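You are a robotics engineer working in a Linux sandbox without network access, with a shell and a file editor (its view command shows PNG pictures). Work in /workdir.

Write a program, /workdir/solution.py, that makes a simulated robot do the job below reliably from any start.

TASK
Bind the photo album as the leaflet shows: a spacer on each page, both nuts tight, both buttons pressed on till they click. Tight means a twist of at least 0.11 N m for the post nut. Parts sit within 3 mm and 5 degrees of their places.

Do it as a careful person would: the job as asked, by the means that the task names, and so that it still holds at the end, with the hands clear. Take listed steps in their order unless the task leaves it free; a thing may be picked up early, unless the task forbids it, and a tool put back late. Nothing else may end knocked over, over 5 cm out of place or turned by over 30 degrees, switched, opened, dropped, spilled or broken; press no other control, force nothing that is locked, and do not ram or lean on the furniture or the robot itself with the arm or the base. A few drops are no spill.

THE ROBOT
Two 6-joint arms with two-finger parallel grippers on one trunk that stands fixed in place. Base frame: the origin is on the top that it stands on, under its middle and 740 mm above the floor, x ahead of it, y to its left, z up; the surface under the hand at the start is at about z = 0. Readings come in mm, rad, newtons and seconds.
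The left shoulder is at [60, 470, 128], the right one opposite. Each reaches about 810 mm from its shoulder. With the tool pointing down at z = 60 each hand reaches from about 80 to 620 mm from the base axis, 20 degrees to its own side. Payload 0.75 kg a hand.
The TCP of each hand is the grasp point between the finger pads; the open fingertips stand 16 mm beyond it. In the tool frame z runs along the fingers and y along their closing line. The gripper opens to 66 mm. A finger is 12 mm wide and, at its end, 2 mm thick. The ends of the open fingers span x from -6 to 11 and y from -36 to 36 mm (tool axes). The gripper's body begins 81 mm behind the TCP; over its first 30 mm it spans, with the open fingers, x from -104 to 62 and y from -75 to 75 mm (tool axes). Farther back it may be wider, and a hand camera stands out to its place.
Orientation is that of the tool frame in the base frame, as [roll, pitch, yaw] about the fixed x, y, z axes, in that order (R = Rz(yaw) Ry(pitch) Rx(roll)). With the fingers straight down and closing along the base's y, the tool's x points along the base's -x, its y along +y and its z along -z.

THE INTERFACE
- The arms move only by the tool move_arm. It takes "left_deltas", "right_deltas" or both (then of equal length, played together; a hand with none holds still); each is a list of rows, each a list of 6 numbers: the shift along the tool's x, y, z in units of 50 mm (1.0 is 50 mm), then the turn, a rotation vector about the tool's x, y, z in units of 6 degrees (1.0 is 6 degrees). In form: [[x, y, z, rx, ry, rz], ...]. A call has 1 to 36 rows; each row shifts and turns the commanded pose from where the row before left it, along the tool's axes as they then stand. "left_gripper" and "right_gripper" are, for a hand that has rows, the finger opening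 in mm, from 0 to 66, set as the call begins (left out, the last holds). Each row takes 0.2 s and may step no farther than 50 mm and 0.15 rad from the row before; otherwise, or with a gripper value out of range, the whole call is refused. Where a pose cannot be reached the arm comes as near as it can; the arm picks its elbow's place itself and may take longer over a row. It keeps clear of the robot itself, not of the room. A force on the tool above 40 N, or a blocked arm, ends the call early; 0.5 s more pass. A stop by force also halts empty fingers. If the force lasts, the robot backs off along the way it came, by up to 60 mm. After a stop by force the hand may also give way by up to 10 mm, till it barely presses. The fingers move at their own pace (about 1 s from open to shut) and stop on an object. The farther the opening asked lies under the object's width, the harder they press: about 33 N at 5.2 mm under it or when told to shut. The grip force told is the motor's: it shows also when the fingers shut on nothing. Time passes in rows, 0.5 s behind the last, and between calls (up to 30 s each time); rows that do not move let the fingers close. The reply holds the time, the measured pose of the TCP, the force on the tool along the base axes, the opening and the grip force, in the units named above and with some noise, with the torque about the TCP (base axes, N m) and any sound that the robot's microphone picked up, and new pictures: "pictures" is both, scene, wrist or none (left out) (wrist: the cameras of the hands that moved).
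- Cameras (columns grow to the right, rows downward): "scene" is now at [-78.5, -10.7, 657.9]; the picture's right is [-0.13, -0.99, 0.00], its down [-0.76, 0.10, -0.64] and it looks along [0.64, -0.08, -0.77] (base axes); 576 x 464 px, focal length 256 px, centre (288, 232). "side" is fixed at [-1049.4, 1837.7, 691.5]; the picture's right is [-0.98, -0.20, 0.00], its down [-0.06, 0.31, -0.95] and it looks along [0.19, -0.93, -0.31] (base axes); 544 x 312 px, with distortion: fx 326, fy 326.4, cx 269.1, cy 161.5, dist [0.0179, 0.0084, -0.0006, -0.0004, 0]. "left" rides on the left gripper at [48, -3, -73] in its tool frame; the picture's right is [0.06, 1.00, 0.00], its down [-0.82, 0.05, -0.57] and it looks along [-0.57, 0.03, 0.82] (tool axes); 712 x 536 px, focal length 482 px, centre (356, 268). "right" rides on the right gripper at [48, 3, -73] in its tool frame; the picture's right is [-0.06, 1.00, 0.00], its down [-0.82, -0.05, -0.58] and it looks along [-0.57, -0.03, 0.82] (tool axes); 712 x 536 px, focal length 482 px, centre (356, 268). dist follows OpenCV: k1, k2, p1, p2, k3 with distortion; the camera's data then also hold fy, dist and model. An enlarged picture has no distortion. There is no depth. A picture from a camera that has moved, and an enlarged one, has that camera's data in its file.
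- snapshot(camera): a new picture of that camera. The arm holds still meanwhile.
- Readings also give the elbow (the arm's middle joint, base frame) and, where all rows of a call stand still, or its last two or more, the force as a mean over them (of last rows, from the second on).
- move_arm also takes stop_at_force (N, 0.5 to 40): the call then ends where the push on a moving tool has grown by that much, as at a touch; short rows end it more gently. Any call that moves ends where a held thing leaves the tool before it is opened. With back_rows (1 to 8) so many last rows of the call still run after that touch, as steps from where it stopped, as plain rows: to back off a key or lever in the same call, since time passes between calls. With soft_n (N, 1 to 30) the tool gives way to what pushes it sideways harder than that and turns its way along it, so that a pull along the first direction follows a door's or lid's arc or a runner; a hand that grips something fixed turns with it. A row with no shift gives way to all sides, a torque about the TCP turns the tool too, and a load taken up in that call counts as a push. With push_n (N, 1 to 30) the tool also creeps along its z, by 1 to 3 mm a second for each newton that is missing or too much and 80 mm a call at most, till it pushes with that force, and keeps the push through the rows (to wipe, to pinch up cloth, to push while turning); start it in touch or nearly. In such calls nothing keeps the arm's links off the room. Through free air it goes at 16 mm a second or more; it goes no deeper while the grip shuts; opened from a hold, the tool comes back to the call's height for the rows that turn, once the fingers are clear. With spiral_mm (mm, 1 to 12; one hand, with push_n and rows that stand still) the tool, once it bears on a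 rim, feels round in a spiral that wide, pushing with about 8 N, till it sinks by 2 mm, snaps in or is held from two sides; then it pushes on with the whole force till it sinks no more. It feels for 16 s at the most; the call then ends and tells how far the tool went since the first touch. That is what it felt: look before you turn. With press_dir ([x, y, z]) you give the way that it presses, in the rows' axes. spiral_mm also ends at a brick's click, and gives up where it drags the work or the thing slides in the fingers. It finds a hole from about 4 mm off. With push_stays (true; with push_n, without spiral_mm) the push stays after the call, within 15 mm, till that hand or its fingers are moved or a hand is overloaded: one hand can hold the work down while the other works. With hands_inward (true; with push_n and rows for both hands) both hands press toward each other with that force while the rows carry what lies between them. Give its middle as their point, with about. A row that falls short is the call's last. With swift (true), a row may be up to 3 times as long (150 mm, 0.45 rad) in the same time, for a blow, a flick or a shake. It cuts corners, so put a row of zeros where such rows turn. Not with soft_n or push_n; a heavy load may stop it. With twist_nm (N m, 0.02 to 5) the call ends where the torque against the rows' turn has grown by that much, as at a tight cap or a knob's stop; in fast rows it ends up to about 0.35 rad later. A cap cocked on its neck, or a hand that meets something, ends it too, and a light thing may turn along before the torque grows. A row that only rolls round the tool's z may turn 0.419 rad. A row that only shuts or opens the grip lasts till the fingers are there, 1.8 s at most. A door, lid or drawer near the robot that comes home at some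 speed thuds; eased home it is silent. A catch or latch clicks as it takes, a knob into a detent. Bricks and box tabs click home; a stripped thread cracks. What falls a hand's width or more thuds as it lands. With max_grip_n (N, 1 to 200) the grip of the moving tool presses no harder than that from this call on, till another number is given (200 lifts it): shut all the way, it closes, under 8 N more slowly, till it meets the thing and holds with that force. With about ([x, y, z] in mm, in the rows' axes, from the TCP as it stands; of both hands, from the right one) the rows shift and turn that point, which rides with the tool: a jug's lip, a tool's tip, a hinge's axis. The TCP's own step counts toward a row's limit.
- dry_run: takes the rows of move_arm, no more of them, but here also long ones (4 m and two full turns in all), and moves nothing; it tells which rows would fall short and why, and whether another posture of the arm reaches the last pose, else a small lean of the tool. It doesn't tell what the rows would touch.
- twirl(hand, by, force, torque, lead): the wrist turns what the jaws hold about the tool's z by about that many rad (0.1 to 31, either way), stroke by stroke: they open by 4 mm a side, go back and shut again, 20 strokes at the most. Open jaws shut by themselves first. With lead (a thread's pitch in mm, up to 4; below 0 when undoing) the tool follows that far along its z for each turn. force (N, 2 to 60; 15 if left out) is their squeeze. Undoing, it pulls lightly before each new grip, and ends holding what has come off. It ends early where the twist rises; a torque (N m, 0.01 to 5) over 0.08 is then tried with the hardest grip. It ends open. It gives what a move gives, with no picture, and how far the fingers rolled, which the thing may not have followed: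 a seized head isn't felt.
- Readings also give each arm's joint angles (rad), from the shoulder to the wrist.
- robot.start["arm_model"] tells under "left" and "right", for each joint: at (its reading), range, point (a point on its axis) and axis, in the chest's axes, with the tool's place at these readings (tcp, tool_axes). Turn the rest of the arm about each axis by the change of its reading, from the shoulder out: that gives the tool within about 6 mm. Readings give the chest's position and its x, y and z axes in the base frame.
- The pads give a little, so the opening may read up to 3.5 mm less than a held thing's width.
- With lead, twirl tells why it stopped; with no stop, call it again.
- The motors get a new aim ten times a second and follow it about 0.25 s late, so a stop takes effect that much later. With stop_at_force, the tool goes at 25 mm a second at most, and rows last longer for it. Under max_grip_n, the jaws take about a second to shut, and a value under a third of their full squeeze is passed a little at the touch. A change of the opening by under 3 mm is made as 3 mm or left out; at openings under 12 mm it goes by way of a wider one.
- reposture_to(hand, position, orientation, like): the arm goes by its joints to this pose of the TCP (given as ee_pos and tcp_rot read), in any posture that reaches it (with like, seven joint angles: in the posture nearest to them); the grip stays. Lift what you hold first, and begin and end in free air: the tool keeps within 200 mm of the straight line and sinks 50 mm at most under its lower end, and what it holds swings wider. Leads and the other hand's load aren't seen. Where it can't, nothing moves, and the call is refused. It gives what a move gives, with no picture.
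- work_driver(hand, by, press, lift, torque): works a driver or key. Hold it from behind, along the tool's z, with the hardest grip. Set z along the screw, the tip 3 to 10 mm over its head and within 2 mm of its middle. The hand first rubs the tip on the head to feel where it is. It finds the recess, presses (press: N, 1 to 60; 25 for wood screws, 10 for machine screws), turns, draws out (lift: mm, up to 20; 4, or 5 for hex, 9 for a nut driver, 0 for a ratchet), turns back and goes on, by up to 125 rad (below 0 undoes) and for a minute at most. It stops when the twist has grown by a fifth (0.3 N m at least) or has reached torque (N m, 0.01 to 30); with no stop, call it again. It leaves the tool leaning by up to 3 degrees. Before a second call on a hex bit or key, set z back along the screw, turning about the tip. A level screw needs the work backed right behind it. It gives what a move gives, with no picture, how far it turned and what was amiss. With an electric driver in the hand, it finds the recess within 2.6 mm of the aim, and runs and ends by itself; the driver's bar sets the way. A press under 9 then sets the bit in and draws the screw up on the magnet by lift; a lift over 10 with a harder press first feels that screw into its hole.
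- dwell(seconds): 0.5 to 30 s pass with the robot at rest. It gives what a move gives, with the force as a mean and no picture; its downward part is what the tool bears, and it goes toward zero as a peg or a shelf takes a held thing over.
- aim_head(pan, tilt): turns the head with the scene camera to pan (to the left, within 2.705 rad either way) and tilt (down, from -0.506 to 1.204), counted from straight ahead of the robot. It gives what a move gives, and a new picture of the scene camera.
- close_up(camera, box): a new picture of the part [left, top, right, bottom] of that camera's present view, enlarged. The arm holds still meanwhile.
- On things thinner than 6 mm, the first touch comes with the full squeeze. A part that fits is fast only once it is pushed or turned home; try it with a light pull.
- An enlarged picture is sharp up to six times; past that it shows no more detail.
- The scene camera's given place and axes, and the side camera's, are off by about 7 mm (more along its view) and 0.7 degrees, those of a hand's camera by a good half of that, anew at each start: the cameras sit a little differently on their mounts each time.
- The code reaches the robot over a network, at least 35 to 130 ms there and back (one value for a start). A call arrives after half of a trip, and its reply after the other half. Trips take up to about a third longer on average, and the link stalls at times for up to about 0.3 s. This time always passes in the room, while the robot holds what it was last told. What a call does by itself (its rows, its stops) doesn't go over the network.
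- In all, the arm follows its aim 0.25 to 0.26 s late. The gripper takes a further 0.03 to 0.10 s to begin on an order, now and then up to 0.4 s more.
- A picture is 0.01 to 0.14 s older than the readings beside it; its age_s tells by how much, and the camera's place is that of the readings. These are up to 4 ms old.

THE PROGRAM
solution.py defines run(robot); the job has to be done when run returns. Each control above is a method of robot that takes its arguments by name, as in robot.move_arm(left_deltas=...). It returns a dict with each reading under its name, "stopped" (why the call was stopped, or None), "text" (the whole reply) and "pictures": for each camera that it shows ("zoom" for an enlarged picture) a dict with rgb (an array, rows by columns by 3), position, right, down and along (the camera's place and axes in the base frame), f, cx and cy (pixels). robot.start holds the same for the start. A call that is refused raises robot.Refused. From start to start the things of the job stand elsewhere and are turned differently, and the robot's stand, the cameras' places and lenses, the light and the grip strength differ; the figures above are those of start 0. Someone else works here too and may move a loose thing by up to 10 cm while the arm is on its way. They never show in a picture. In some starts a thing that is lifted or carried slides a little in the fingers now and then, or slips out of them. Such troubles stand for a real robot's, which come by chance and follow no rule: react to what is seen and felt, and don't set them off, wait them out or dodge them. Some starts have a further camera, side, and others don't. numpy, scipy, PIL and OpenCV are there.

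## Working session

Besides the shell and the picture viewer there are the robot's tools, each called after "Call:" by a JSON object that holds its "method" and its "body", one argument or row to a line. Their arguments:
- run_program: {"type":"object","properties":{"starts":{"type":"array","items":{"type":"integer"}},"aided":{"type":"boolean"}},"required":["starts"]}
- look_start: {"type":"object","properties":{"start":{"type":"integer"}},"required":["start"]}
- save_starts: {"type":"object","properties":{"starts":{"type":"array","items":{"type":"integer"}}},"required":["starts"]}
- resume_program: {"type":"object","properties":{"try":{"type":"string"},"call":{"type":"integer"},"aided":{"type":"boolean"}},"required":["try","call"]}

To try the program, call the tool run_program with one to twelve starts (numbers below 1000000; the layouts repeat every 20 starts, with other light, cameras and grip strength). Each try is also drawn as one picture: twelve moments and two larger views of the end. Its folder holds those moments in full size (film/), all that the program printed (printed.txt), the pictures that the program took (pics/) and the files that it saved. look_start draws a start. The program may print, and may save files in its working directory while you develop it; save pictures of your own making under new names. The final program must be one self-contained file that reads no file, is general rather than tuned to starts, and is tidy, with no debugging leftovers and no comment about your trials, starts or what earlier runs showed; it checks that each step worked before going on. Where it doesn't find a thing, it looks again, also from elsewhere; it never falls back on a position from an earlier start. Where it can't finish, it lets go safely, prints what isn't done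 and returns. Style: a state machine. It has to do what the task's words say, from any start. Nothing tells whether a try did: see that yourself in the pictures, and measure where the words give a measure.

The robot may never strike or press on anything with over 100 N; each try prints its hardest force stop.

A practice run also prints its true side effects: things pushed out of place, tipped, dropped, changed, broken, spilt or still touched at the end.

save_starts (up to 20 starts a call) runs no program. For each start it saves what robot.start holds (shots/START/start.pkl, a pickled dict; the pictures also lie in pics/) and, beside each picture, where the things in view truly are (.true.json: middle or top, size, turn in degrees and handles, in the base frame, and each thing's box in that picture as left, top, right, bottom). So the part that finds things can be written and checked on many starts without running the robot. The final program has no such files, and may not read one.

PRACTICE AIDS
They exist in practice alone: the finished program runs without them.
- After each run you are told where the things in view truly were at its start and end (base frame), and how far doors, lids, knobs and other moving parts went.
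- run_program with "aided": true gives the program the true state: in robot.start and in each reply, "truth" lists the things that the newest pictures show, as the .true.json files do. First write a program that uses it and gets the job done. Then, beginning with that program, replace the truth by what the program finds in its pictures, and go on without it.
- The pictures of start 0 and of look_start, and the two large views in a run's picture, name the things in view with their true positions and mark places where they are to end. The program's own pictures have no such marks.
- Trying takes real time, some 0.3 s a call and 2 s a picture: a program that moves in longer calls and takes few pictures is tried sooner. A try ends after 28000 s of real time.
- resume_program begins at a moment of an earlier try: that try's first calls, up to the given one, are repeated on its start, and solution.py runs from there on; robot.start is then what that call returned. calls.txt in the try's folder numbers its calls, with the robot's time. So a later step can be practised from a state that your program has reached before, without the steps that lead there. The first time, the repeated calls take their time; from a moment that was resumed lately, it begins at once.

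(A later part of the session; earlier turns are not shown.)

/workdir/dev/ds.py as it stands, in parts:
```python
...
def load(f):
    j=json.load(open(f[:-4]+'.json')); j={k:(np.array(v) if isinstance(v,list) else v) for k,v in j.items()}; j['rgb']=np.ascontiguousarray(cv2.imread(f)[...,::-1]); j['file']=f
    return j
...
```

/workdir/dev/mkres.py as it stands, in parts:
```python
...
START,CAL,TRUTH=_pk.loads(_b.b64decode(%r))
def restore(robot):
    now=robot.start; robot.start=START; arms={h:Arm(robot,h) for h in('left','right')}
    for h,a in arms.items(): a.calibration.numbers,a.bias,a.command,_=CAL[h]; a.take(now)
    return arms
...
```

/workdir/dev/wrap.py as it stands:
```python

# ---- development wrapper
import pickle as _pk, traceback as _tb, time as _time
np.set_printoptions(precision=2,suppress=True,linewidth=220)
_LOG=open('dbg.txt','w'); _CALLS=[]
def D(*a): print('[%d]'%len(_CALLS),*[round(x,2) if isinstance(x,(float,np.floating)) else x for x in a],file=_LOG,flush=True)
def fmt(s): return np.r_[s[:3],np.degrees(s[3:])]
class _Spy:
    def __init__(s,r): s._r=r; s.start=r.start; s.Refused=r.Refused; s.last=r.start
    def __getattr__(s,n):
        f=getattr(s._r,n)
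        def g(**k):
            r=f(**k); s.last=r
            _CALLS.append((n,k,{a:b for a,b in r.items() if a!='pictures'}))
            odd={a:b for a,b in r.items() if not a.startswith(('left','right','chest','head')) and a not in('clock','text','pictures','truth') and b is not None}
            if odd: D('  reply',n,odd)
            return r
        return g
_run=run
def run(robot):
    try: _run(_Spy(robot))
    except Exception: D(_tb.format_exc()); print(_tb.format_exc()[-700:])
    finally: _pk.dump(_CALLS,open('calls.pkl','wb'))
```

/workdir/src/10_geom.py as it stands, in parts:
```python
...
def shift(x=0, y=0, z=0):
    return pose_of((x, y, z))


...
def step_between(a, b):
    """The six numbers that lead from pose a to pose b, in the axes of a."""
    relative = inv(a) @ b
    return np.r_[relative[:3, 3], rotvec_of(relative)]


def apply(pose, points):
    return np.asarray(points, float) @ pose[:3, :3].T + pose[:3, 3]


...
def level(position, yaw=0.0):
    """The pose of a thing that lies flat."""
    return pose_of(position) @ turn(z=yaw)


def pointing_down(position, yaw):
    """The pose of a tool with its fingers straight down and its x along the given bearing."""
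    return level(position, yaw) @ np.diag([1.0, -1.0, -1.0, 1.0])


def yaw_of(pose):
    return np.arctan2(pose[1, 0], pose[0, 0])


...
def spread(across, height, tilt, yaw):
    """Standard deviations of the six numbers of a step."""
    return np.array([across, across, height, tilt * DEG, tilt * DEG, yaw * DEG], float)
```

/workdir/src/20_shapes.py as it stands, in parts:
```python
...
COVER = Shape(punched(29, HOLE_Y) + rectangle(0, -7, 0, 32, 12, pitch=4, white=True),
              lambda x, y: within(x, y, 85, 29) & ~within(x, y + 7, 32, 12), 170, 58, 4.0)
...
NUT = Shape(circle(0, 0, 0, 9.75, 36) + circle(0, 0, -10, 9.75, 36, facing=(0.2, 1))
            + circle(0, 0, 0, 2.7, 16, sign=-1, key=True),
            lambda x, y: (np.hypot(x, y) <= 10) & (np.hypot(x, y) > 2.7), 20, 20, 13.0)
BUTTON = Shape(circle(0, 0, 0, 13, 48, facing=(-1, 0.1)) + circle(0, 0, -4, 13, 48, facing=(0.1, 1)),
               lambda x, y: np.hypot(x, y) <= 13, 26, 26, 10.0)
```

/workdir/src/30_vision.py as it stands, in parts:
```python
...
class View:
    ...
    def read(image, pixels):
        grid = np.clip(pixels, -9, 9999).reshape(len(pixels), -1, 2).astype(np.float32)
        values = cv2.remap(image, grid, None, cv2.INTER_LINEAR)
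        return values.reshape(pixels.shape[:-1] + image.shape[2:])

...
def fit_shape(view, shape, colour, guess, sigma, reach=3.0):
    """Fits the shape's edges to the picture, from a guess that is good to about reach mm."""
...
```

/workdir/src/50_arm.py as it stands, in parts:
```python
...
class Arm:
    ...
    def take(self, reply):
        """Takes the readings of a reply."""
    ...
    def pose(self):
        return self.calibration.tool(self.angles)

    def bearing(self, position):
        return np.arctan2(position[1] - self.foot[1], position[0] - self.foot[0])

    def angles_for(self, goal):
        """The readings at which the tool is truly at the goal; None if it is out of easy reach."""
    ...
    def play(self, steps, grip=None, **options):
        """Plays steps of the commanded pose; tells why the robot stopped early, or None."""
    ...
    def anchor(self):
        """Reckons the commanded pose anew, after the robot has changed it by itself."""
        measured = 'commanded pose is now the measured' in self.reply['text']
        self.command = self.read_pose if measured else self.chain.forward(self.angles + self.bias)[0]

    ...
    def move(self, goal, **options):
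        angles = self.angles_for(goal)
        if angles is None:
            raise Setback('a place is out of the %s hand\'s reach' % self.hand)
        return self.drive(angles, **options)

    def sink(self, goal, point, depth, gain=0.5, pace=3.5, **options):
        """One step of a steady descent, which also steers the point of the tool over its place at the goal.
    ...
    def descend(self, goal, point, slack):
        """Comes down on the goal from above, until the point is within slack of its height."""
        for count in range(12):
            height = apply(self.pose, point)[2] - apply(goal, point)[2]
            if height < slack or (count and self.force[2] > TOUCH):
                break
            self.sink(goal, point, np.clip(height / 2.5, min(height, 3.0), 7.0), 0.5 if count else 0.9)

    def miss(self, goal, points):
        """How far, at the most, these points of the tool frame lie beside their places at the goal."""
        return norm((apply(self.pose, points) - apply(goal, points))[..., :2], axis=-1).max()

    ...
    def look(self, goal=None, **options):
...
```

```bash
cd /workdir && python3 -c "
import pickle,numpy as np
np.set_printoptions(precision=2,suppress=True,linewidth=200)
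C=pickle.load(open('runs/018_start18/calls.pkl','rb'))
for i,(n,k,r) in enumerate(C,1):
    if i<20: continue
    d=np.array(k.get('left_deltas',[[0]*6]))
    print(i,n,len(d),(d.sum(0)*[50,50,50,6,6,6]),{a:b for a,b in k.items() if 'deltas' not in a},'->',r['clock'],r['left_ee_pos'],r['left_wrist_force'],r['left_wrist_torque'][2])
print(C[22][2]['text'])
"
```

```text
20 move_arm 1 [ 0.2   0.26  1.52 -0.04  0.    0.02] {} -> 513.8 [394.5, 27.5, 84.9] [5.0, -6.1, 0.0] 0.07
21 move_arm 1 [ 0.25  0.32  1.51 -0.06  0.    0.01] {} -> 514.5 [394.5, 27.4, 83.4] [6.7, -8.7, 1.6] 0.08
22 move_arm 1 [ 0.36  0.51  2.98 -0.08  0.    0.01] {} -> 515.3 [394.2, 27.7, 80.1] [5.3, -7.1, 0.9] 0.06
23 move_arm 1 [ 0.13  0.58  2.99 -0.1  -0.   -0.04] {} -> 516.1 [394.7, 27.4, 77.5] [5.6, -7.7, 0.1] 0.08
24 move_arm 1 [ 0.42  0.33  2.97 -0.03 -0.   -0.03] {} -> 516.9 [394.9, 28.0, 74.8] [8.0, -10.4, 3.3] 0.07
25 move_arm 1 [ 0.22 -0.19  2.98  0.12 -0.01 -0.15] {} -> 517.6 [394.9, 28.1, 74.8] [7.3, -8.7, 4.6] -0.08
26 move_arm 1 [ 0.25 -0.26  2.98  0.14 -0.01 -0.14] {} -> 518.4 [394.9, 28.1, 74.7] [5.6, -5.3, 4.4] -0.09
27 move_arm 1 [ 0.31 -0.26  2.97  0.14 -0.01 -0.13] {} -> 519.2 [394.8, 28.1, 74.7] [4.9, -3.5, 5.8] -0.05
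28 move_arm 7 [  0.     0.     0.     0.     0.   154.44] {'twist_nm': 0.12, 'push_n': 5, 'left_gripper': 16.5} -> 522.3 [395.2, 27.8, 73.6] [2.7, -1.7, 6.4] 0.04
29 move_arm 2 [0. 0. 0. 0. 0. 0.] {'pictures': 'wrist'} -> 523.3 [395.1, 27.9, 73.7] [-3.4, 4.1, 2.3] 0.07
30 move_arm 15 [   0.     0.    -7.     0.     0.  -308.7] {'left_gripper': 34.0} -> 526.9 [393.8, 28.3, 74.0] [1.9, -1.3, 0.9] -0.03
31 move_arm 1 [-0.35 -2.02 -0.48 -0.79 -1.14  1.23] {} -> 527.7 [392.7, 29.7, 74.3] [-7.8, 9.5, -1.4] 0.06
32 move_arm 17 [  0.    0.    0.    0.    0.  308.2] {'twist_nm': 0.12, 'push_n': 5, 'left_gripper': 16.5} -> 532.8 [393.9, 28.5, 70.5] [0.1, 1.0, 5.3] 0.09
33 move_arm 2 [0. 0. 0. 0. 0. 0.] {'pictures': 'wrist'} -> 533.8 [393.9, 28.5, 70.4] [-0.6, 0.6, 7.7] 0.06
34 move_arm 15 [   0.      0.     -7.      0.      0.   -309.37] {'left_gripper': 34.0} -> 537.4 [395.1, 29.2, 70.2] [4.6, -4.6, 1.2] -0.04
35 move_arm 1 [  2.79  -0.43 -14.79   0.55   1.3    1.48] {} -> 538.2 [393.6, 31.0, 71.1] [-0.3, -1.7, -3.9] 0.06
36 move_arm 17 [  0.    0.    0.    0.    0.  308.2] {'twist_nm': 0.12, 'push_n': 5, 'left_gripper': 16.5} -> 542.8 [392.3, 29.3, 68.9] [-8.0, 9.7, 3.9] 0.13
37 move_arm 2 [0. 0. 0. 0. 0. 0.] {'pictures': 'wrist'} -> 543.7 [392.4, 29.3, 68.9] [-8.2, 9.6, 3.9] 0.1
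38 move_arm 15 [   0.      0.     -7.      0.      0.   -309.69] {'left_gripper': 34.0} -> 547.3 [393.5, 28.3, 70.2] [-0.4, 0.9, 0.7] -0.07
39 move_arm 1 [  2.35  -4.18 -10.87   0.48   0.26   1.21] {} -> 548.1 [394.8, 27.3, 78.6] [-5.2, 6.6, -3.1] 0.06
40 move_arm 1 [-1.42 -1.03  2.91  0.35 -0.14 -0.34] {} -> 548.9 [396.4, 27.9, 79.0] [-1.1, 2.1, 1.2] 0.01
41 move_arm 1 [-0.66  0.62  2.91 -0.12  0.08 -0.22] {} -> 549.6 [396.7, 27.3, 76.3] [2.6, -5.1, 2.5] 0.04
42 move_arm 1 [-0.86  0.67  1.42 -0.08  0.06 -0.23] {} -> 550.5 [396.2, 28.4, 72.1] [5.4, -6.4, 0.4] -0.06
43 move_arm 17 [  0.     0.     0.     0.     0.   308.21] {'twist_nm': 0.12, 'push_n': 5, 'left_gripper': 16.5} -> 556.9 [392.8, 28.3, 69.7] [-2.1, 2.3, -0.4] -0.09
44 move_arm 2 [0. 0. 0. 0. 0. 0.] {'pictures': 'wrist'} -> 557.9 [392.8, 28.3, 69.7] [-1.3, 1.5, -0.6] -0.1
45 move_arm 15 [   0.      0.     -7.      0.      0.   -290.33] {'left_gripper': 34.0} -> 561.5 [391.1, 28.2, 72.6] [-0.9, 2.2, -0.5] -0.02
46 move_arm 2 [  9.48  -1.74 -46.01   0.13   2.99   0.06] {} -> 562.4 [395.5, 22.9, 109.3] [0.0, -0.5, -3.7] -0.03
47 move_arm 2 [-6.53 -1.09  6.54  0.8  -0.49  0.94] {} -> 563.4 [395.7, 26.5, 106.5] [8.7, -11.0, 0.2] 0.1
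48 move_arm 2 [-2.39 -0.5   6.85  0.26 -0.14  0.09] {} -> 564.4 [396.4, 29.1, 100.4] [7.7, -11.8, 1.9] 0.06
49 move_arm 2 [-0.6   1.16  6.92 -0.31  0.16  0.  ] {} -> 565.4 [395.0, 28.7, 96.2] [6.9, -8.4, 0.5] 0.04
50 move_arm 2 [-1.07 -0.36  6.94  0.08 -0.04 -0.06] {} -> 566.3 [395.9, 28.6, 91.3] [5.4, -7.5, 1.3] 0.09
51 move_arm 2 [-1.03  0.4   6.44 -0.08  0.05 -0.11] {} -> 567.3 [395.5, 29.2, 85.0] [5.6, -7.4, 0.5] 0.03
52 move_arm 1 [-0.42  0.32  3.97 -0.09  0.06 -0.09] {} -> 568.1 [396.0, 28.8, 84.0] [4.2, -5.6, 1.5] 0.05
53 move_arm 1 [-0.64  0.53  3.53 -0.11  0.07 -0.14] {} -> 568.9 [395.7, 28.8, 81.3] [3.1, -5.5, 1.9] 0.07
54 move_arm 1 [-0.63  0.27  2.94 -0.04  0.03 -0.09] {} -> 569.6 [395.1, 29.5, 75.0] [6.0, -7.2, -0.4] -0.08
55 move_arm 18 [ 0.    0.    0.    0.    0.   34.38] {'twist_nm': 0.12, 'push_n': 5, 'left_gripper': 15.5} -> 576.4 [395.9, 29.0, 74.2] [-6.0, 7.4, 7.0] 0.09
56 move_arm 2 [0. 0. 0. 0. 0. 0.] {'pictures': 'wrist'} -> 577.4 [395.9, 28.9, 74.1] [-5.5, 7.2, 6.7] 0.07
57 move_arm 18 [ 0.    0.    0.    0.    0.   34.38] {'twist_nm': 0.2, 'push_n': 5, 'left_gripper': 15.5} -> 581.6 [396.2, 28.7, 73.9] [-0.3, 0.1, 8.0] 0.08
58 move_arm 2 [0. 0. 0. 0. 0. 0.] {'pictures': 'wrist'} -> 582.5 [396.2, 28.7, 73.9] [-0.9, 1.4, 8.9] 0.08
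59 move_arm 18 [ 0.    0.    0.    0.    0.   34.38] {'twist_nm': 0.3, 'push_n': 5, 'left_gripper': 15.5} -> 586.7 [396.5, 28.4, 73.5] [-0.1, 0.0, 6.7] 0.09
60 move_arm 2 [0. 0. 0. 0. 0. 0.] {'pictures': 'wrist'} -> 587.7 [396.5, 28.4, 73.4] [-0.8, 1.2, 8.3] 0.09
61 move_arm 18 [ 0.    0.    0.    0.    0.   34.38] {'twist_nm': 0.3, 'push_n': 5, 'left_gripper': 0.0} -> 591.9 [396.3, 28.2, 73.1] [-0.3, 1.6, 7.0] 0.09
62 move_arm 2 [0. 0. 0. 0. 0. 0.] {'pictures': 'wrist'} -> 592.9 [396.3, 28.1, 73.1] [-1.0, 1.5, 7.3] 0.09
63 move_arm 18 [ 0.    0.    0.    0.    0.   34.38] {'twist_nm': 0.6, 'push_n': 5, 'left_gripper': 0.0} -> 597.1 [395.9, 27.9, 73.0] [-0.5, 1.0, 6.6] 0.05
64 move_arm 2 [0. 0. 0. 0. 0. 0.] {'pictures': 'wrist'} -> 598.1 [395.9, 27.9, 73.0] [-0.9, 1.2, 5.9] 0.09
65 move_arm 5 [0. 0. 0. 0. 0. 0.] {'left_gripper': 36.0} -> 599.9 [398.0, 29.3, 70.4] [-0.7, 1.2, 4.3] 0.1
66 move_arm 4 [  0.   0. -40.   0.   0.   0.] {} -> 601.2 [392.3, 36.2, 89.1] [0.3, 0.0, -3.4] -0.01
67 move_arm 1 [  1.05  -4.81 -16.23   0.7    4.61   1.11] {} -> 602.0 [390.3, 36.6, 121.1] [-7.1, 9.2, -1.6] 0.02
68 move_arm 11 [293.82 120.6  -89.59  -0.39  -2.45 -68.99] {} -> 604.8 [238.8, 320.1, 197.4] [3.3, -2.2, 1.3] -0.06
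clock: 516.1
left_ee_pos: [394.7, 27.4, 77.5]
left_tcp_rot: [-3.077, 0.021, 2.239]
left_wrist_force: [5.6, -7.7, 0.1]
left_wrist_torque: [0.03, 0.08, 0.08]
left_gripper_width: 19.2
left_gripper_force: 18.1
left_joint angles: [0.901, 0.77, 0.0, 0.885, 0.066, 1.466, -0.01]
left_elbow: [216.0, 273.0, 301.9]
right_ee_pos: [219.5, -336.8, 189.5]
right_tcp_rot: [-3.129, -0.011, 3.081]
right_wrist_force: [2.0, 1.6, 0.7]
right_wrist_torque: [0.02, -0.03, 0.05]
right_gripper_width: 65.9
right_gripper_force: 0.1
right_joint angles: [0.698, -0.485, 0.0, 2.162, -0.002, 1.482, 0.757]
right_elbow: [-6.9, -526.0, 421.0]
left joints allow a turn about the tool's z of: [2.967, -2.967]
chest position: [0.0, -0.0, 128.0]
chest axes: [[1.0, 0.0, 0.0], [0.0, 1.0, 0.0], [0.0, 0.0, 1.0]]
head pan, tilt: [0.0, 0.899]
```

```bash
cd /workdir && python3 - <<'E'
import json
T=json.load(open('shots/18/pics/000_scene.true.json'))
print({k:v for k,v in T.items() if k!='things'})
for t in T['things']: print({k:v for k,v in t.items() if k not in('box',)})
E
cat runs/018_start18/printed.txt | head -20; tail -5 runs/018_start18/calls.txt
```

```text
{'time_s': 0.0}
{'name': 'album page', 'centre': [360.0, -282.0, 19.0], 'size': [170.0, 58.0, 5.0], 'yaw': -90.0, 'tilt': 0, 'foot_top_z': [17.0, 22.0]}
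{'name': 'spacer strip', 'centre': [405.0, 392.0, 18.0], 'size': [170.0, 14.0, 3.0], 'yaw': 0.0, 'tilt': 0, 'foot_top_z': [17.0, 20.0]}
{'name': 'album page', 'centre': [270.0, 222.0, 19.0], 'size': [170.0, 58.0, 5.0], 'yaw': -90.0, 'tilt': 0, 'foot_top_z': [17.0, 22.0]}
{'name': 'spacer strip', 'centre': [405.0, 362.0, 18.0], 'size': [170.0, 14.0, 3.0], 'yaw': 0.0, 'tilt': 0, 'foot_top_z': [17.0, 20.0]}
{'name': 'album page', 'centre': [450.0, 222.0, 19.0], 'size': [170.0, 58.0, 5.0], 'yaw': -90.0, 'tilt': 0, 'foot_top_z': [17.0, 22.0]}
{'name': 'spacer strip', 'centre': [405.0, 332.0, 18.0], 'size': [170.0, 14.0, 3.0], 'yaw': 0.0, 'tilt': 0, 'foot_top_z': [17.0, 20.0]}
{'name': 'album page', 'centre': [270.0, -282.0, 19.0], 'size': [170.0, 58.0, 5.0], 'yaw': -90.0, 'tilt': 0, 'foot_top_z': [17.0, 22.0]}
{'name': 'spacer strip', 'centre': [405.0, -398.0, 18.0], 'size': [170.0, 14.0, 3.0], 'yaw': 0.0, 'tilt': 0, 'foot_top_z': [17.0, 20.0]}
{'name': 'album page', 'centre': [360.0, 222.0, 19.0], 'size': [170.0, 58.0, 5.0], 'yaw': -90.0, 'tilt': 0, 'foot_top_z': [17.0, 22.0]}
{'name': 'spacer strip', 'centre': [405.0, -440.0, 18.0], 'size': [170.0, 14.0, 3.0], 'yaw': 0.0, 'tilt': 0, 'foot_top_z': [17.0, 20.0]}
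{'name': 'front cover', 'centre': [450.0, -282.0, 21.0], 'size': [170.0, 58.0, 10.0], 'yaw': -90.0, 'tilt': 0, 'foot_top_z': [17.0, 26.0]}
{'name': 'post nut', 'centre': [292.0, 370.0, 14.0], 'size': [20.0, 20.0, 13.0], 'yaw': -90.0, 'tilt': 0, 'foot_top_z': [8.0, 21.0]}
{'name': 'post nut', 'centre': [173.0, 207.0, 7.0], 'size': [20.0, 20.0, 13.0], 'yaw': -127.0, 'tilt': 0, 'foot_top_z': [0.0, 13.0]}
{'name': 'snap button', 'centre': [335.0, -479.0, 6.0], 'size': [26.0, 26.0, 11.0], 'yaw': -57.0, 'tilt': 5, 'foot_top_z': [-1.0, 13.0]}
{'name': 'snap button', 'centre': [165.0, -231.0, 6.0], 'size': [26.0, 26.0, 11.0], 'yaw': -179.0, 'tilt': 0, 'foot_top_z': [0.0, 11.0]}
{'name': 'right page board', 'centre': [360.0, -330.0, 8.0], 'size': [280.0, 280.0, 16.0], 'yaw': -90.0, 'tilt': 0, 'foot_top_z': [0.0, 17.0]}
363 598.1 s move_arm
364 599.9 s move_arm
365 601.2 s move_arm
366 602.0 s move_arm
367 604.8 s move_arm
```

```bash
cd /workdir && python3 - <<'E'
s=open('src/50_arm.py').read()
s=s.replace('''    def miss(self, goal, points):''','''    def withdraw(self, height, grip=None):
        """Lifts the tool along its z, out of a touch, until it has risen by the height."""
        start = self.pose[2, 3]
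        steps = [np.zeros(6)] * (grip is not None) + [(0, 0, -height / 2 - 5, 0, 0, 0)] * 2
        for _ in range(6):
            self.play(steps, grip)
            if self.pose[2, 3] > start + height:
                break
            steps, grip = [(0, 0, -8, 0, 0, 0)], None
        self.anchor()

    def roll(self, angle, pace=0.41, still=0, **options):
        """Turns the tool about its z."""
        count = int(abs(angle) / pace) + 1
        return self.play([np.zeros(6)] * still + [(0, 0, 0, 0, 0, angle / count)] * count, **options)

    @property
    def twist(self):
        """How far the tool can roll forward before its wrist stands in the middle."""
        return self.side * self.angles[5]

    def miss(self, goal, points):''')
open('src/50_arm.py','w').write(s)
E
cat > dev/n8.py <<'E'
def park(arm):
    p=arm.pose; p[2,3]=max(p[2,3],130); arm.move(pointing_down(p[:3,3],yaw_of(p))) if arm.angles_for(pointing_down(p[:3,3],yaw_of(p))) is not None else None
    arm.move(pointing_down((250,arm.side*330,190),np.pi))
def F(tag,f,g): D(tag,f.support,f.count,f.keys,f.off_colour,fmt(step_between(g,f.pose))); return f.pose
def S(a,tag): D(tag,'F',a.force,'T',np.array(a.reply[a.hand+'_wrist_torque']),'w',a.width,a.reply[a.hand+'_gripper_force'],'q6',a.angles[5])
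def pick(a,shape,colour,c,deep):
    g=pointing_down(c,a.bearing(c)+np.pi); part=level(c)
    a.move(shift(z=110)@g,grip=46)
    for h in(70,28):
        v=a.look(shift(z=h)@g); part=level(F('see',fit_shape(v,shape,colour,part,spread(3,.5,.5,1),4),part)[:3,3]); g=pointing_down(part[:3,3]+(0,0,16-deep),yaw_of(g))
    pt=np.array([0,0,16-deep]); a.descend(g,pt,1); D('down',fmt(step_between(g,a.pose))); a.grip(shape.width-4.5); S(a,'shut'); D(fmt(step_between(g,a.pose)))
    held=inv(a.pose)@part; a.move(shift(z=25)@g,pace=10); a.move(shift(z=90)@g); return held
def truth(a,tag,names):
    v=a.look(); D(tag,[(t['name'][:5],t['centre'],t['yaw'],t['tilt'],t['foot_top_z']) for t in a.reply['truth'] if t['name'] in names and t['centre'][2]>40])
def run(robot):
    arms=restore(robot); album,E=CAL['album'],CAL['E']; a=arms['left']
    t=[t for t in TRUTH if t['name']=='post nut'][0]
    held=pick(a,NUT,'brass',np.r_[apply(E,t['centre'])[:2],21],9)
    cover=shift(z=29)@album; post=apply(cover,(-60,22,9)); yaw=a.bearing(post)+np.pi
    g=pointing_down(post+(0,0,19),yaw); a.move(shift(z=35)@g); v=a.look(shift(z=18)@g,pace=10)
    cover=F('cover',fit_shape(v,COVER,'teal',cover,spread(2,.3,.2,1),3),cover); post=apply(cover,(-60,22,9))
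    held=inv(a.pose)@F('inhand',fit_shape(v,NUT,'brass',a.pose@held,spread(1.5,.5,2,1),2),a.pose@held); pt=apply(held,(0,0,-13)); D('pt',pt)
    g=pointing_down(post,yaw)@shift(*-pt); err=lambda:apply(a.pose,pt)-post
    a.descend(shift(z=3)@g,pt,1.5); D('above',err())
    for k in range(5):
        a.sink(g,pt,3); D('push',err()); S(a,'')
        if a.force[2]>6: break
    tip=np.array([0,0,16.]); off=lambda:apply(a.pose,tip)-post
    def regrip():
        a.withdraw(5,34); D('  up',off()); a.roll(a.twist-2.7); D('  back %.2f'%a.twist,off())
        for i in range(3):
            g=pointing_down(np.r_[post[:2],57.5+16],yaw_of(a.pose))
            if off()[2]<2 or norm(off()[:2])>3: a.move(shift(z=10)@g); D('  move',off())
            a.descend(g,tip,1.5); D('  at',off())
            if norm(off()[:2])<1.5 and off()[2]>-5.5: break
            a.withdraw(5)
    for k in range(9):
        st=a.roll(a.twist+2.7,still=3 if k else 0,grip=16.5,twist_nm=.15,push_n=5); S(a,'turned %.2f'%a.twist); D('   ',off())
        truth(a,'stroke',('post nut','front cover'))
        if st: break
        regrip()
    regrip()
    for tw,grip in((.12,16.5),(.2,16.5),(.3,16.5),(.3,15.5),(.45,0),(.7,0),(1.5,0)):
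        st=a.roll(.4,pace=.03,still=3,grip=grip,twist_nm=tw,push_n=5); S(a,'tight %.2f %.2f'%(tw,a.twist)); D('   ',off()); truth(a,'   ',('post nut','front cover')); S(a,'  after')
    a.withdraw(20,36); park(a)
    a=arms['right']; a.take(robot.last)
    t=[t for t in TRUTH if t['name']=='snap button'][1]
    held=pick(a,BUTTON,'yellow',np.r_[apply(E,t['centre'])[:2],10],6)
    stud=apply(cover,(58,-11,4.5)); yaw=yaw_of(cover)-np.pi/2
    g=pointing_down(stud+(0,0,20),yaw); a.move(shift(z=45)@g); v=a.look(shift(z=22)@g,pace=10)
    cover=F('cover',fit_shape(v,COVER,'teal',cover,spread(2,.3,.2,1),3),cover); stud=apply(cover,(58,-11,4.5))
    held=inv(a.pose)@F('inhand',fit_shape(v,BUTTON,'yellow',a.pose@held,spread(1.5,.5,2,1),2),a.pose@held); pt=apply(held,(0,0,-10)); D('pt',pt)
    g=pointing_down(stud,yaw)@shift(*-pt); err=lambda:apply(a.pose,pt)-stud
    a.descend(shift(z=3)@g,pt,1.5); D('above',err())
    for k in range(4):
        a.sink(g,pt,3); D('push',err()); S(a,'')
        if a.force[2]>6: break
    truth(a,'touch',('snap button','front cover'))
    for f in(8,14,20,28):
        a.play([[0]*6]*10,0,push_n=f); D('press',f,err()); S(a,''); truth(a,'  ',('snap button','front cover'))
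    a.withdraw(20,40); v=a.look(shift(z=40)@g); want=level(stud+(0,0,5.5)); F('placed',fit_shape(v,BUTTON,'yellow',want,spread(2,3,3,1),3),want); park(a)
E
python3 dev/mkres.py 013_start18 dev/n8.py
```

```text
(no output)
```

Call:
{"method": "resume_program", "body": {
  "try": "013_start18",
  "call": 299,
  "aided": true
}}

```text
start 18: the program ran to its end; ended at 741 s after 164 calls; force stops 0; side effects: none; picture: runs/019_start18/film.png
truly, at the start (base frame, mm): album page middle [360.0, -282.0, 19.0], turned -90.0 degrees; spacer strip middle [405.0, 392.0, 18.0], turned 0.0 degrees; album page middle [270.0, 222.0, 19.0], turned -90.0 degrees; spacer strip middle [405.0, 362.0, 18.0], turned 0.0 degrees; album page middle [450.0, 222.0, 19.0], turned -90.0 degrees; spacer strip middle [405.0, 332.0, 18.0], turned 0.0 degrees; album page middle [270.0, -282.0, 19.0], turned -90.0 degrees; spacer strip middle [405.0, -398.0, 18.0], turned 0.0 degrees; album page middle [360.0, 222.0, 19.0], turned -90.0 degrees; spacer strip middle [405.0, -440.0, 18.0], turned 0.0 degrees; front cover middle [450.0, -282.0, 21.0], turned -90.0 degrees; post nut middle [292.0, 370.0, 14.0], turned -90.0 degrees; post nut middle [173.0, 207.0, 7.0], turned -127.0 degrees; snap button middle [335.0, -479.0, 6.0], turned -57.0 degrees; snap button middle [165.0, -231.0, 6.0], turned -179.0 degrees; right page board middle [360.0, -330.0, 8.0], turned -90.0 degrees
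truly, at the end (base frame, mm): album page middle [375.0, -31.0, 24.0], turned -90.0 degrees; album page middle [375.0, -30.0, 29.0], turned -90.0 degrees; album page middle [374.0, -30.0, 34.0], turned -90.0 degrees; album page middle [375.0, -30.0, 39.0], turned -90.0 degrees; album page middle [375.0, -31.0, 44.0], turned -90.0 degrees; front cover middle [375.0, -30.0, 51.0], turned -91.0 degrees; post nut middle [397.0, 29.0, 57.0], turned -126.0 degrees; post nut middle [173.0, 207.0, 7.0], turned -127.0 degrees; snap button middle [335.0, -479.0, 6.0], turned -57.0 degrees; snap button middle [363.0, -88.0, 56.0], turned 122.0 degrees; right page board middle [360.0, -330.0, 8.0], turned -90.0 degrees; left page board middle [360.0, 270.0, 8.0], turned -90.0 degrees; eyelet tin middle [265.0, -575.0, 15.0], turned -84.0 degrees; red tape gun middle [149.0, -678.0, 29.0], turned 0.0 degrees; binding cradle middle [376.0, -30.0, 10.0], turned -90.0 degrees
```

```bash
cd /workdir; cat runs/019_start18/dbg.txt | sed 's/move_arm {.stopped.: .stopped in row/STOP row/; s/; the commanded.*//' | cut -c1-230
```

```text
[2] see 1.0 56 1.0 0.06 [-2.24 -0.35 -0.96 -0.01 -0.2   0.  ]
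[3] see 1.0 60 1.0 0.01 [ 0.22 -0.39 -0.6  -0.03 -0.63  0.  ]
[10] down [-0.13 -0.16  0.64  0.07 -0.16  0.25]
[11] shut F [ 3.6 -1.4  4.4] T [ 0.09  0.11 -0.02] w 19.2 18.3 q6 -0.04
[11] [0.89 0.08 1.54 0.2  0.19 0.37]
[15] cover 0.85 34 0.93 0.16 [ 0.66 -0.29 -0.24  0.01 -0.12  0.22]
[15] inhand 0.85 40 0.69 0.12 [-0.02  0.33 -0.18  0.71 -1.58  0.  ]
[15] pt [-1.08  0.57 18.63]
[20] above [-0.84  0.75  0.27]
[21] push [ 0.14 -0.33  0.34]
[21]  F [ 5.9 -8.3  1.1] T [ 0.08  0.06 -0.02] w 19.2 18.4 q6 -0.01
[22] push [ 0.36 -0.64  0.33]
[22]  F [ 2.4 -2.7 -0.1] T [ 0.   -0.06  0.1 ] w 19.2 18.3 q6 -0.01
[23] push [ 0.57 -0.87 -1.18]
[23]  F [ 3.2 -4.8  1.8] T [0.12 0.04 0.06] w 19.2 18.4 q6 -0.01
[24] push [ 0.92  0.04 -5.37]
[24]  F [ 4.7 -6.9  1.3] T [0.09 0.07 0.06] w 19.2 18.6 q6 -0.01
[25] push [ 0.95  0.07 -5.49]
[25]  F [ 7.5 -8.7  5.1] T [0.16 0.09 0.06] w 19.2 18.7 q6 -0.01
[26] turned -2.70 F [ 3.5 -5.3  7.9] T [0.12 0.05 0.12] w 19.2 13.5 q6 -2.7
[26]     [ 0.06  0.78 -3.71]
[27] stroke [('front', [375.0, -30.0, 51.0], -90.0, 0, [46.0, 56.0]), ('post ', [397.0, 30.0, 61.0], 88.0, 0, [55.0, 68.0])]
[30]   up [-4.6   6.64  7.59]
[31]   back 2.69 [-1.76  3.31 16.57]
[32]   move [ 2.34 -0.34 17.32]
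[36]   at [ 0.04 -0.99 -2.9 ]
[37] turned -2.69 F [-2.9  3.5  6.5] T [ 0.09 -0.03  0.05] w 18.9 12.3 q6 -2.69
[37]     [ 1.15 -0.53 -8.39]
[38] stroke [('front', [375.0, -31.0, 51.0], -90.0, 0, [46.0, 56.0]), ('post ', [398.0, 29.0, 60.0], 147.0, 0, [54.0, 67.0])]
[40]   up [-4.02  0.58 -2.22]
[41]   back 2.69 [-1.22 -1.13  2.55]
[43]   at [ 0.17  0.46 -0.84]
[44] turned -2.69 F [-2.3  2.8  5.6] T [0.   0.07 0.13] w 18.9 11.2 q6 -2.69
[44]     [ 1.38 -0.22 -8.71]
[45] stroke [('front', [375.0, -30.0, 51.0], -90.0, 0, [46.0, 56.0]), ('post ', [398.0, 29.0, 60.0], -155.0, 0, [53.0, 66.0])]
[47]   up [-2.02  3.36 -0.94]
[48]   back 2.69 [-0.06  1.1   2.57]
[52]   at [ 0.42 -2.15 -0.77]
[59]   at [ 0.29 -0.3  -4.07]
[60] turned -2.69 F [ 0.9 -1.4  7.8] T [0.21 0.14 0.05] w 18.9 12.7 q6 -2.69
[60]     [ 1.73 -0.65 -8.96]
[61] stroke [('front', [376.0, -30.0, 51.0], -91.0, 0, [46.0, 56.0]), ('post ', [398.0, 29.0, 59.0], -105.0, 0, [52.0, 66.0])]
[62]   up [-1.88  0.96 -2.87]
[63]   back 2.68 [-0.65  0.52 -2.8 ]
[64]   move [2.3  0.19 4.55]
[66]   at [ 0.74 -0.11 -3.51]
[67] turned -2.68 F [-0.1  0.8  8.9] T [0.19 0.14 0.04] w 19.2 11.8 q6 -2.68
[67]     [ 1.32 -0.6  -7.06]
[68] stroke [('front', [376.0, -30.0, 51.0], -91.0, 0, [46.0, 56.0]), ('post ', [398.0, 29.0, 58.0], -55.0, 0, [52.0, 65.0])]
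[70]   up [-4.64 -0.63 -0.06]
[71]   back 2.69 [-4.11 -1.95  3.96]
[72]   move [ 2.77  0.49 11.72]
[74]   at [-0.48 -1.32 -1.59]
[75] turned -2.69 F [ 2.5 -3.1  9.1] T [0.23 0.07 0.04] w 19.2 12.8 q6 -2.69
[75]     [ 1.18 -0.51 -5.04]
[76] stroke [('front', [376.0, -30.0, 51.0], -91.0, 0, [46.0, 56.0]), ('post ', [398.0, 29.0, 58.0], 4.0, 0, [51.0, 64.0])]
[77]   up [-0.75  1.13  1.61]
[78]   back 2.69 [-0.33  1.25  2.22]
[81]   at [-0.22 -0.05 -4.34]
[82] turned -2.70 F [-2.5  3.4  5.5] T [ 0.12 -0.08  0.1 ] w 18.9 12.2 q6 -2.7
[82]     [-0.6   0.   -8.87]
[83] stroke [('front', [376.0, -30.0, 51.0], -91.0, 0, [46.0, 56.0]), ('post ', [398.0, 29.0, 57.0], 58.0, 0, [50.0, 64.0])]
[85]   up [-4.58 -0.49  2.84]
[86]   back 2.69 [-2.92  0.34  1.59]
[87]   move [2.77 2.52 8.34]
[90]   at [-0.97 -0.27 -7.06]
[92]   move [ 0.55 -1.78 15.56]
[97]   at [-0.57 -0.68 -3.17]
[98]   reply STOP row 16 (left hand): the torque grew by the amount asked
[98] turned -1.83 F [ 1.4 -1.   2.1] T [ 0.17  0.06 -0.13] w 19.2 12.3 q6 -1.83
[98]     [-4.12 -3.16 -8.61]
[99] stroke [('front', [376.0, -30.0, 51.0], -91.0, 0, [46.0, 56.0]), ('post ', [398.0, 29.0, 57.0], -142.0, 0, [50.0, 63.0])]
[100]   up [-5.82 -1.47 -1.95]
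[101]   back 2.69 [-5.93 -1.36 -0.36]
[102]   move [ 0.93 -1.51 15.23]
[105]   at [ 0.94 -0.77 -1.05]
[106] tight 0.12 2.28 F [-5.1  3.6  3.1] T [-0.08 -0.04  0.12] w 18.9 11.7 q6 2.28
[106]     [ 0.54 -3.13 -9.04]
[107]     [('front', [376.0, -30.0, 51.0], -91.0, 0, [46.0, 56.0]), ('post ', [398.0, 29.0, 57.0], -143.0, 0, [50.0, 63.0])]
[107]   after F [-5.   5.   3.8] T [-0.1   0.    0.15] w 18.9 11.8 q6 2.28
[108] tight 0.20 1.88 F [ 1.6 -4.7  8.7] T [0.04 0.12 0.15] w 17.8 8.2 q6 1.88
[108]     [-2.11 -5.93 -9.09]
[109]     [('front', [376.0, -29.0, 51.0], -91.0, 1, [46.0, 56.0]), ('post ', [398.0, 29.0, 57.0], -143.0, 0, [50.0, 63.0])]
[109]   after F [ 2.8 -6.2  9. ] T [0.09 0.17 0.13] w 17.8 7.6 q6 1.88
[110]   reply STOP row 12 (left hand): the held thing left the tool
[110] tight 0.30 1.65 F [ 3.4 -3.2  4.4] T [ 0.12 -0.12 -0.13] w 15.9 32.9 q6 1.65
[110]     [-4.92 -6.44 -8.88]
[111]     [('front', [376.0, -30.0, 51.0], -91.0, 0, [46.0, 56.0]), ('post ', [398.0, 29.0, 57.0], -143.0, 0, [50.0, 63.0])]
[111]   after F [ 2.5 -3.3  2.4] T [ 0.16 -0.05 -0.07] w 15.9 33.1 q6 1.65
[112]   reply STOP row 7 (left hand): the held thing left the tool
[112] tight 0.30 1.57 F [ 2.2 -2.9  3. ] T [-0.02 -0.12  0.02] w 15.4 33.1 q6 1.57
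[112]     [-5.85 -6.84 -8.84]
[113]     [('front', [376.0, -30.0, 51.0], -91.0, 1, [46.0, 56.0]), ('post ', [398.0, 29.0, 57.0], -144.0, 0, [50.0, 63.0])]
[113]   after F [ 2.9 -2.7  1.6] T [ 0.11 -0.03 -0.05] w 15.4 32.4 q6 1.57
[114]   reply STOP row 17 (left hand): the held thing left the tool
[114] tight 0.45 1.21 F [ 3.1 -5.3  1.8] T [ 0.14  0.01 -0.09] w 0.0 25.6 q6 1.21
[114]     [-12.82  -8.51  -8.71]
[115]     [('front', [376.0, -30.0, 51.0], -91.0, 1, [46.0, 56.0]), ('post ', [398.0, 29.0, 57.0], -127.0, 0, [50.0, 63.0])]
[115]   after F [-1.4  1.9 -1.5] T [-0.1  -0.04  0.  ] w 0.0 26.1 q6 1.21
[116] tight 0.70 0.82 F [-5.5  6.3  3.7] T [-0.08  0.02  0.13] w 0.0 26.0 q6 0.82
[116]     [-13.92 -11.02  -8.88]
[117]     [('front', [376.0, -30.0, 51.0], -91.0, 0, [46.0, 56.0]), ('post ', [398.0, 29.0, 57.0], -126.0, 0, [50.0, 63.0])]
[117]   after F [-5.7  5.4  3. ] T [-0.08  0.03  0.1 ] w 0.0 25.6 q6 0.82
[118] tight 1.50 0.42 F [-1.7  0.1  5.7] T [0.12 0.21 0.06] w 0.0 26.2 q6 0.42
[118]     [-15.4  -12.4   -8.67]
[119]     [('front', [376.0, -29.0, 51.0], -91.0, 0, [46.0, 56.0]), ('post ', [398.0, 30.0, 57.0], -126.0, 0, [50.0, 63.0])]
[119]   after F [0.2 0.8 6.3] T [0.11 0.14 0.03] w 0.0 25.3 q6 0.42
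[126] see 0.73 35 1.0 0.15 [ 0.29  0.65 -1.91 -0.28  0.19 -0.  ]
[127] see 0.85 41 1.0 0.12 [ 0.02  0.37  0.14  0.25 -0.19  0.01]
[133] down [-0.94 -0.46  0.12  0.41 -0.32  0.11]
[134] shut F [1.3 0.3 6. ] T [-0.1  -0.05  0.02] w 24.8 17.3 q6 0.15
[134] [-0.22 -0.43  0.86  0.4  -0.03  0.1 ]
[138] cover 0.6 24 0.0 0.53 [-1.44  1.72 -0.22 -0.16  0.1  -1.15]
[138] inhand 0.93 27 1.0 0.07 [ 0.34 -0.46  0.77  1.91 -0.95  0.  ]
[138] pt [ 0.1   0.05 18.36]
[143] above [-0.62 -0.31  2.66]
[144] push [ 0.06  0.63 -0.43]
[144]  F [-0.4 -0.6  2. ] T [ 0.03  0.09 -0.08] w 24.8 17.1 q6 0.91
[145] push [ 0.23 -0.97 -4.41]
[145]  F [-1.3 -3.5  1.5] T [0.05 0.07 0.09] w 24.8 17.8 q6 0.91
[146] push [ 0.76  0.15 -4.46]
[146]  F [0.6 0.6 4.2] T [-0.1   0.05  0.08] w 24.8 17.5 q6 0.91
[147]   reply move_arm {'heard': 'snap'}
[147] push [ 0.77 -0.14 -5.96]
[147]  F [ 3.6  2.2 10.1] T [-0.2   0.06  0.08] w 24.8 17.1 q6 0.92
[148] touch [('front', [376.0, -29.0, 51.0], -91.0, 0, [46.0, 56.0]), ('snap ', [364.0, -87.0, 56.0], 123.0, 0, [50.0, 62.0])]
[149] press 8 [ 1.13  0.1  -5.94]
[149]  F [2.5 1.4 9.2] T [-0.11  0.1   0.08] w 24.6 32.1 q6 0.92
[150]    [('front', [376.0, -29.0, 51.0], -91.0, 0, [46.0, 56.0]), ('snap ', [364.0, -87.0, 56.0], 122.0, 0, [50.0, 62.0])]
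[151] press 14 [ 1.22  0.21 -6.08]
[151]  F [ 0.5 -0.7 16.9] T [-0.3   0.14  0.06] w 24.6 32.7 q6 0.92
[152]    [('front', [376.0, -29.0, 51.0], -91.0, 0, [46.0, 56.0]), ('snap ', [364.0, -87.0, 56.0], 122.0, 1, [50.0, 62.0])]
[153] press 20 [ 1.29  0.21 -6.04]
[153]  F [-2.6 -5.5 21.6] T [-0.46  0.18  0.05] w 24.6 32.3 q6 0.92
[154]    [('front', [376.0, -29.0, 51.0], -91.0, 0, [46.0, 56.0]), ('snap ', [364.0, -87.0, 56.0], 122.0, 1, [50.0, 62.0])]
[155] press 28 [ 1.49  0.45 -6.27]
[155]  F [-3.9 -6.7 30.6] T [-0.47  0.27  0.05] w 24.6 32.0 q6 0.92
[156]    [('front', [376.0, -29.0, 51.0], -91.0, 0, [46.0, 56.0]), ('snap ', [364.0, -87.0, 56.0], 122.0, 1, [50.0, 61.0])]
[162] placed 0.98 45 1.0 0.23 [-0.06 -0.54 -3.05 -0.23 -0.83  0.  ]
```

```bash
cd /workdir
cat > dev/n9.py <<'E'
def S(a,tag): D(tag,'F',a.force,'T',np.array(a.reply[a.hand+'_wrist_torque']),'w',a.width,a.reply[a.hand+'_gripper_force'],'q6 %.3f'%a.angles[5])
def truth(a,tag,names):
    v=a.look(); return [(t['centre'],t['yaw']) for t in a.reply['truth'] if t['name'] in names and t['centre'][2]>40]
def run(robot):
    arms=restore(robot); album,E=CAL['album'],CAL['E']; a=arms['left']; a.anchor()
    cover=shift(z=29)@album; post=apply(cover,(-60,22,9))+(0.3,-.6,0)
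    tip=np.array([2.5,0,16.]); off=lambda:apply(a.pose,tip)-post
    def regrip():
        a.withdraw(5,34); D('  up',off()); a.roll(a.twist-2.7); D('  back %.2f'%a.twist,off())
        for i in range(3):
            g=pointing_down(np.r_[post[:2],56.5],yaw_of(a.pose))@shift(*-tip)
            if off()[2]<2 or norm(off()[:2])>3: a.move(shift(z=10)@g); D('  move',off())
            a.descend(g,tip,1.5); D('  at',off())
            if norm(off()[:2])<1.5 and off()[2]>-6.5: break
            a.withdraw(5)
    regrip()
    a.grip(0,rows=1); S(a,'shut'); D(off()); a.play([[0]*6]*3,push_n=4); S(a,'pushed'); D(off(),truth(a,'',('post nut','front cover')))
    ab=[2.5,0,0]
    st=a.roll(2.6,pace=.2,twist_nm=.12,push_n=4,about=ab); S(a,'run'); D(off(),truth(a,'',('post nut','front cover')))
    for k in range(22):
        a.play([[0,0,0,0,0,.05]]*2+[[0]*6]*2,pictures='wrist',about=ab); S(a,'step'); D('      ',off(),[(t['centre'],t['yaw']) for t in a.reply['truth'] if t['name'] in('post nut','front cover') and t['centre'][2]>40])
        if 'heard' in a.reply or a.width<17: break
    a.withdraw(20,36)
E
python3 dev/mkres.py 013_start18 dev/n9.py && sed -n '380,384p' runs/019_start18/calls.txt
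```

```text
380 608.8 s move_arm
381 614.1 s move_arm
382 615.1 s move_arm
383 616.5 s move_arm
384 617.3 s move_arm
```

Call:
{"method": "resume_program", "body": {
  "try": "019_start18",
  "call": 382,
  "aided": true
}}

```text
start 18: the program ran to its end; ended at 677 s after 49 calls; force stops 0; side effects: none; picture: runs/020_start18/film.png
truly, at the start (base frame, mm): album page middle [360.0, -282.0, 19.0], turned -90.0 degrees; spacer strip middle [405.0, 392.0, 18.0], turned 0.0 degrees; album page middle [270.0, 222.0, 19.0], turned -90.0 degrees; spacer strip middle [405.0, 362.0, 18.0], turned 0.0 degrees; album page middle [450.0, 222.0, 19.0], turned -90.0 degrees; spacer strip middle [405.0, 332.0, 18.0], turned 0.0 degrees; album page middle [270.0, -282.0, 19.0], turned -90.0 degrees; spacer strip middle [405.0, -398.0, 18.0], turned 0.0 degrees; album page middle [360.0, 222.0, 19.0], turned -90.0 degrees; spacer strip middle [405.0, -440.0, 18.0], turned 0.0 degrees; front cover middle [450.0, -282.0, 21.0], turned -90.0 degrees; post nut middle [292.0, 370.0, 14.0], turned -90.0 degrees; post nut middle [173.0, 207.0, 7.0], turned -127.0 degrees; snap button middle [335.0, -479.0, 6.0], turned -57.0 degrees; snap button middle [165.0, -231.0, 6.0], turned -179.0 degrees; right page board middle [360.0, -330.0, 8.0], turned -90.0 degrees
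truly, at the end (base frame, mm): album page middle [375.0, -30.0, 24.0], turned -90.0 degrees; spacer strip middle [397.0, -29.0, 45.0], turned -91.0 degrees; album page middle [375.0, -29.0, 29.0], turned -90.0 degrees; spacer strip middle [397.0, -30.0, 35.0], turned -90.0 degrees; album page middle [375.0, -29.0, 34.0], turned -90.0 degrees; spacer strip middle [397.0, -30.0, 30.0], turned -90.0 degrees; album page middle [375.0, -30.0, 39.0], turned -90.0 degrees; spacer strip middle [397.0, -30.0, 25.0], turned 90.0 degrees; album page middle [375.0, -30.0, 44.0], turned -90.0 degrees; spacer strip middle [397.0, -29.0, 40.0], turned 90.0 degrees; front cover middle [375.0, -29.0, 51.0], turned -91.0 degrees; post nut middle [398.0, 30.0, 57.0], turned -173.0 degrees; post nut middle [173.0, 207.0, 7.0], turned -127.0 degrees; snap button middle [335.0, -479.0, 6.0], turned -57.0 degrees; snap button middle [165.0, -231.0, 6.0], turned -179.0 degrees; back cover middle [375.0, -30.0, 39.0], turned -90.0 degrees
```

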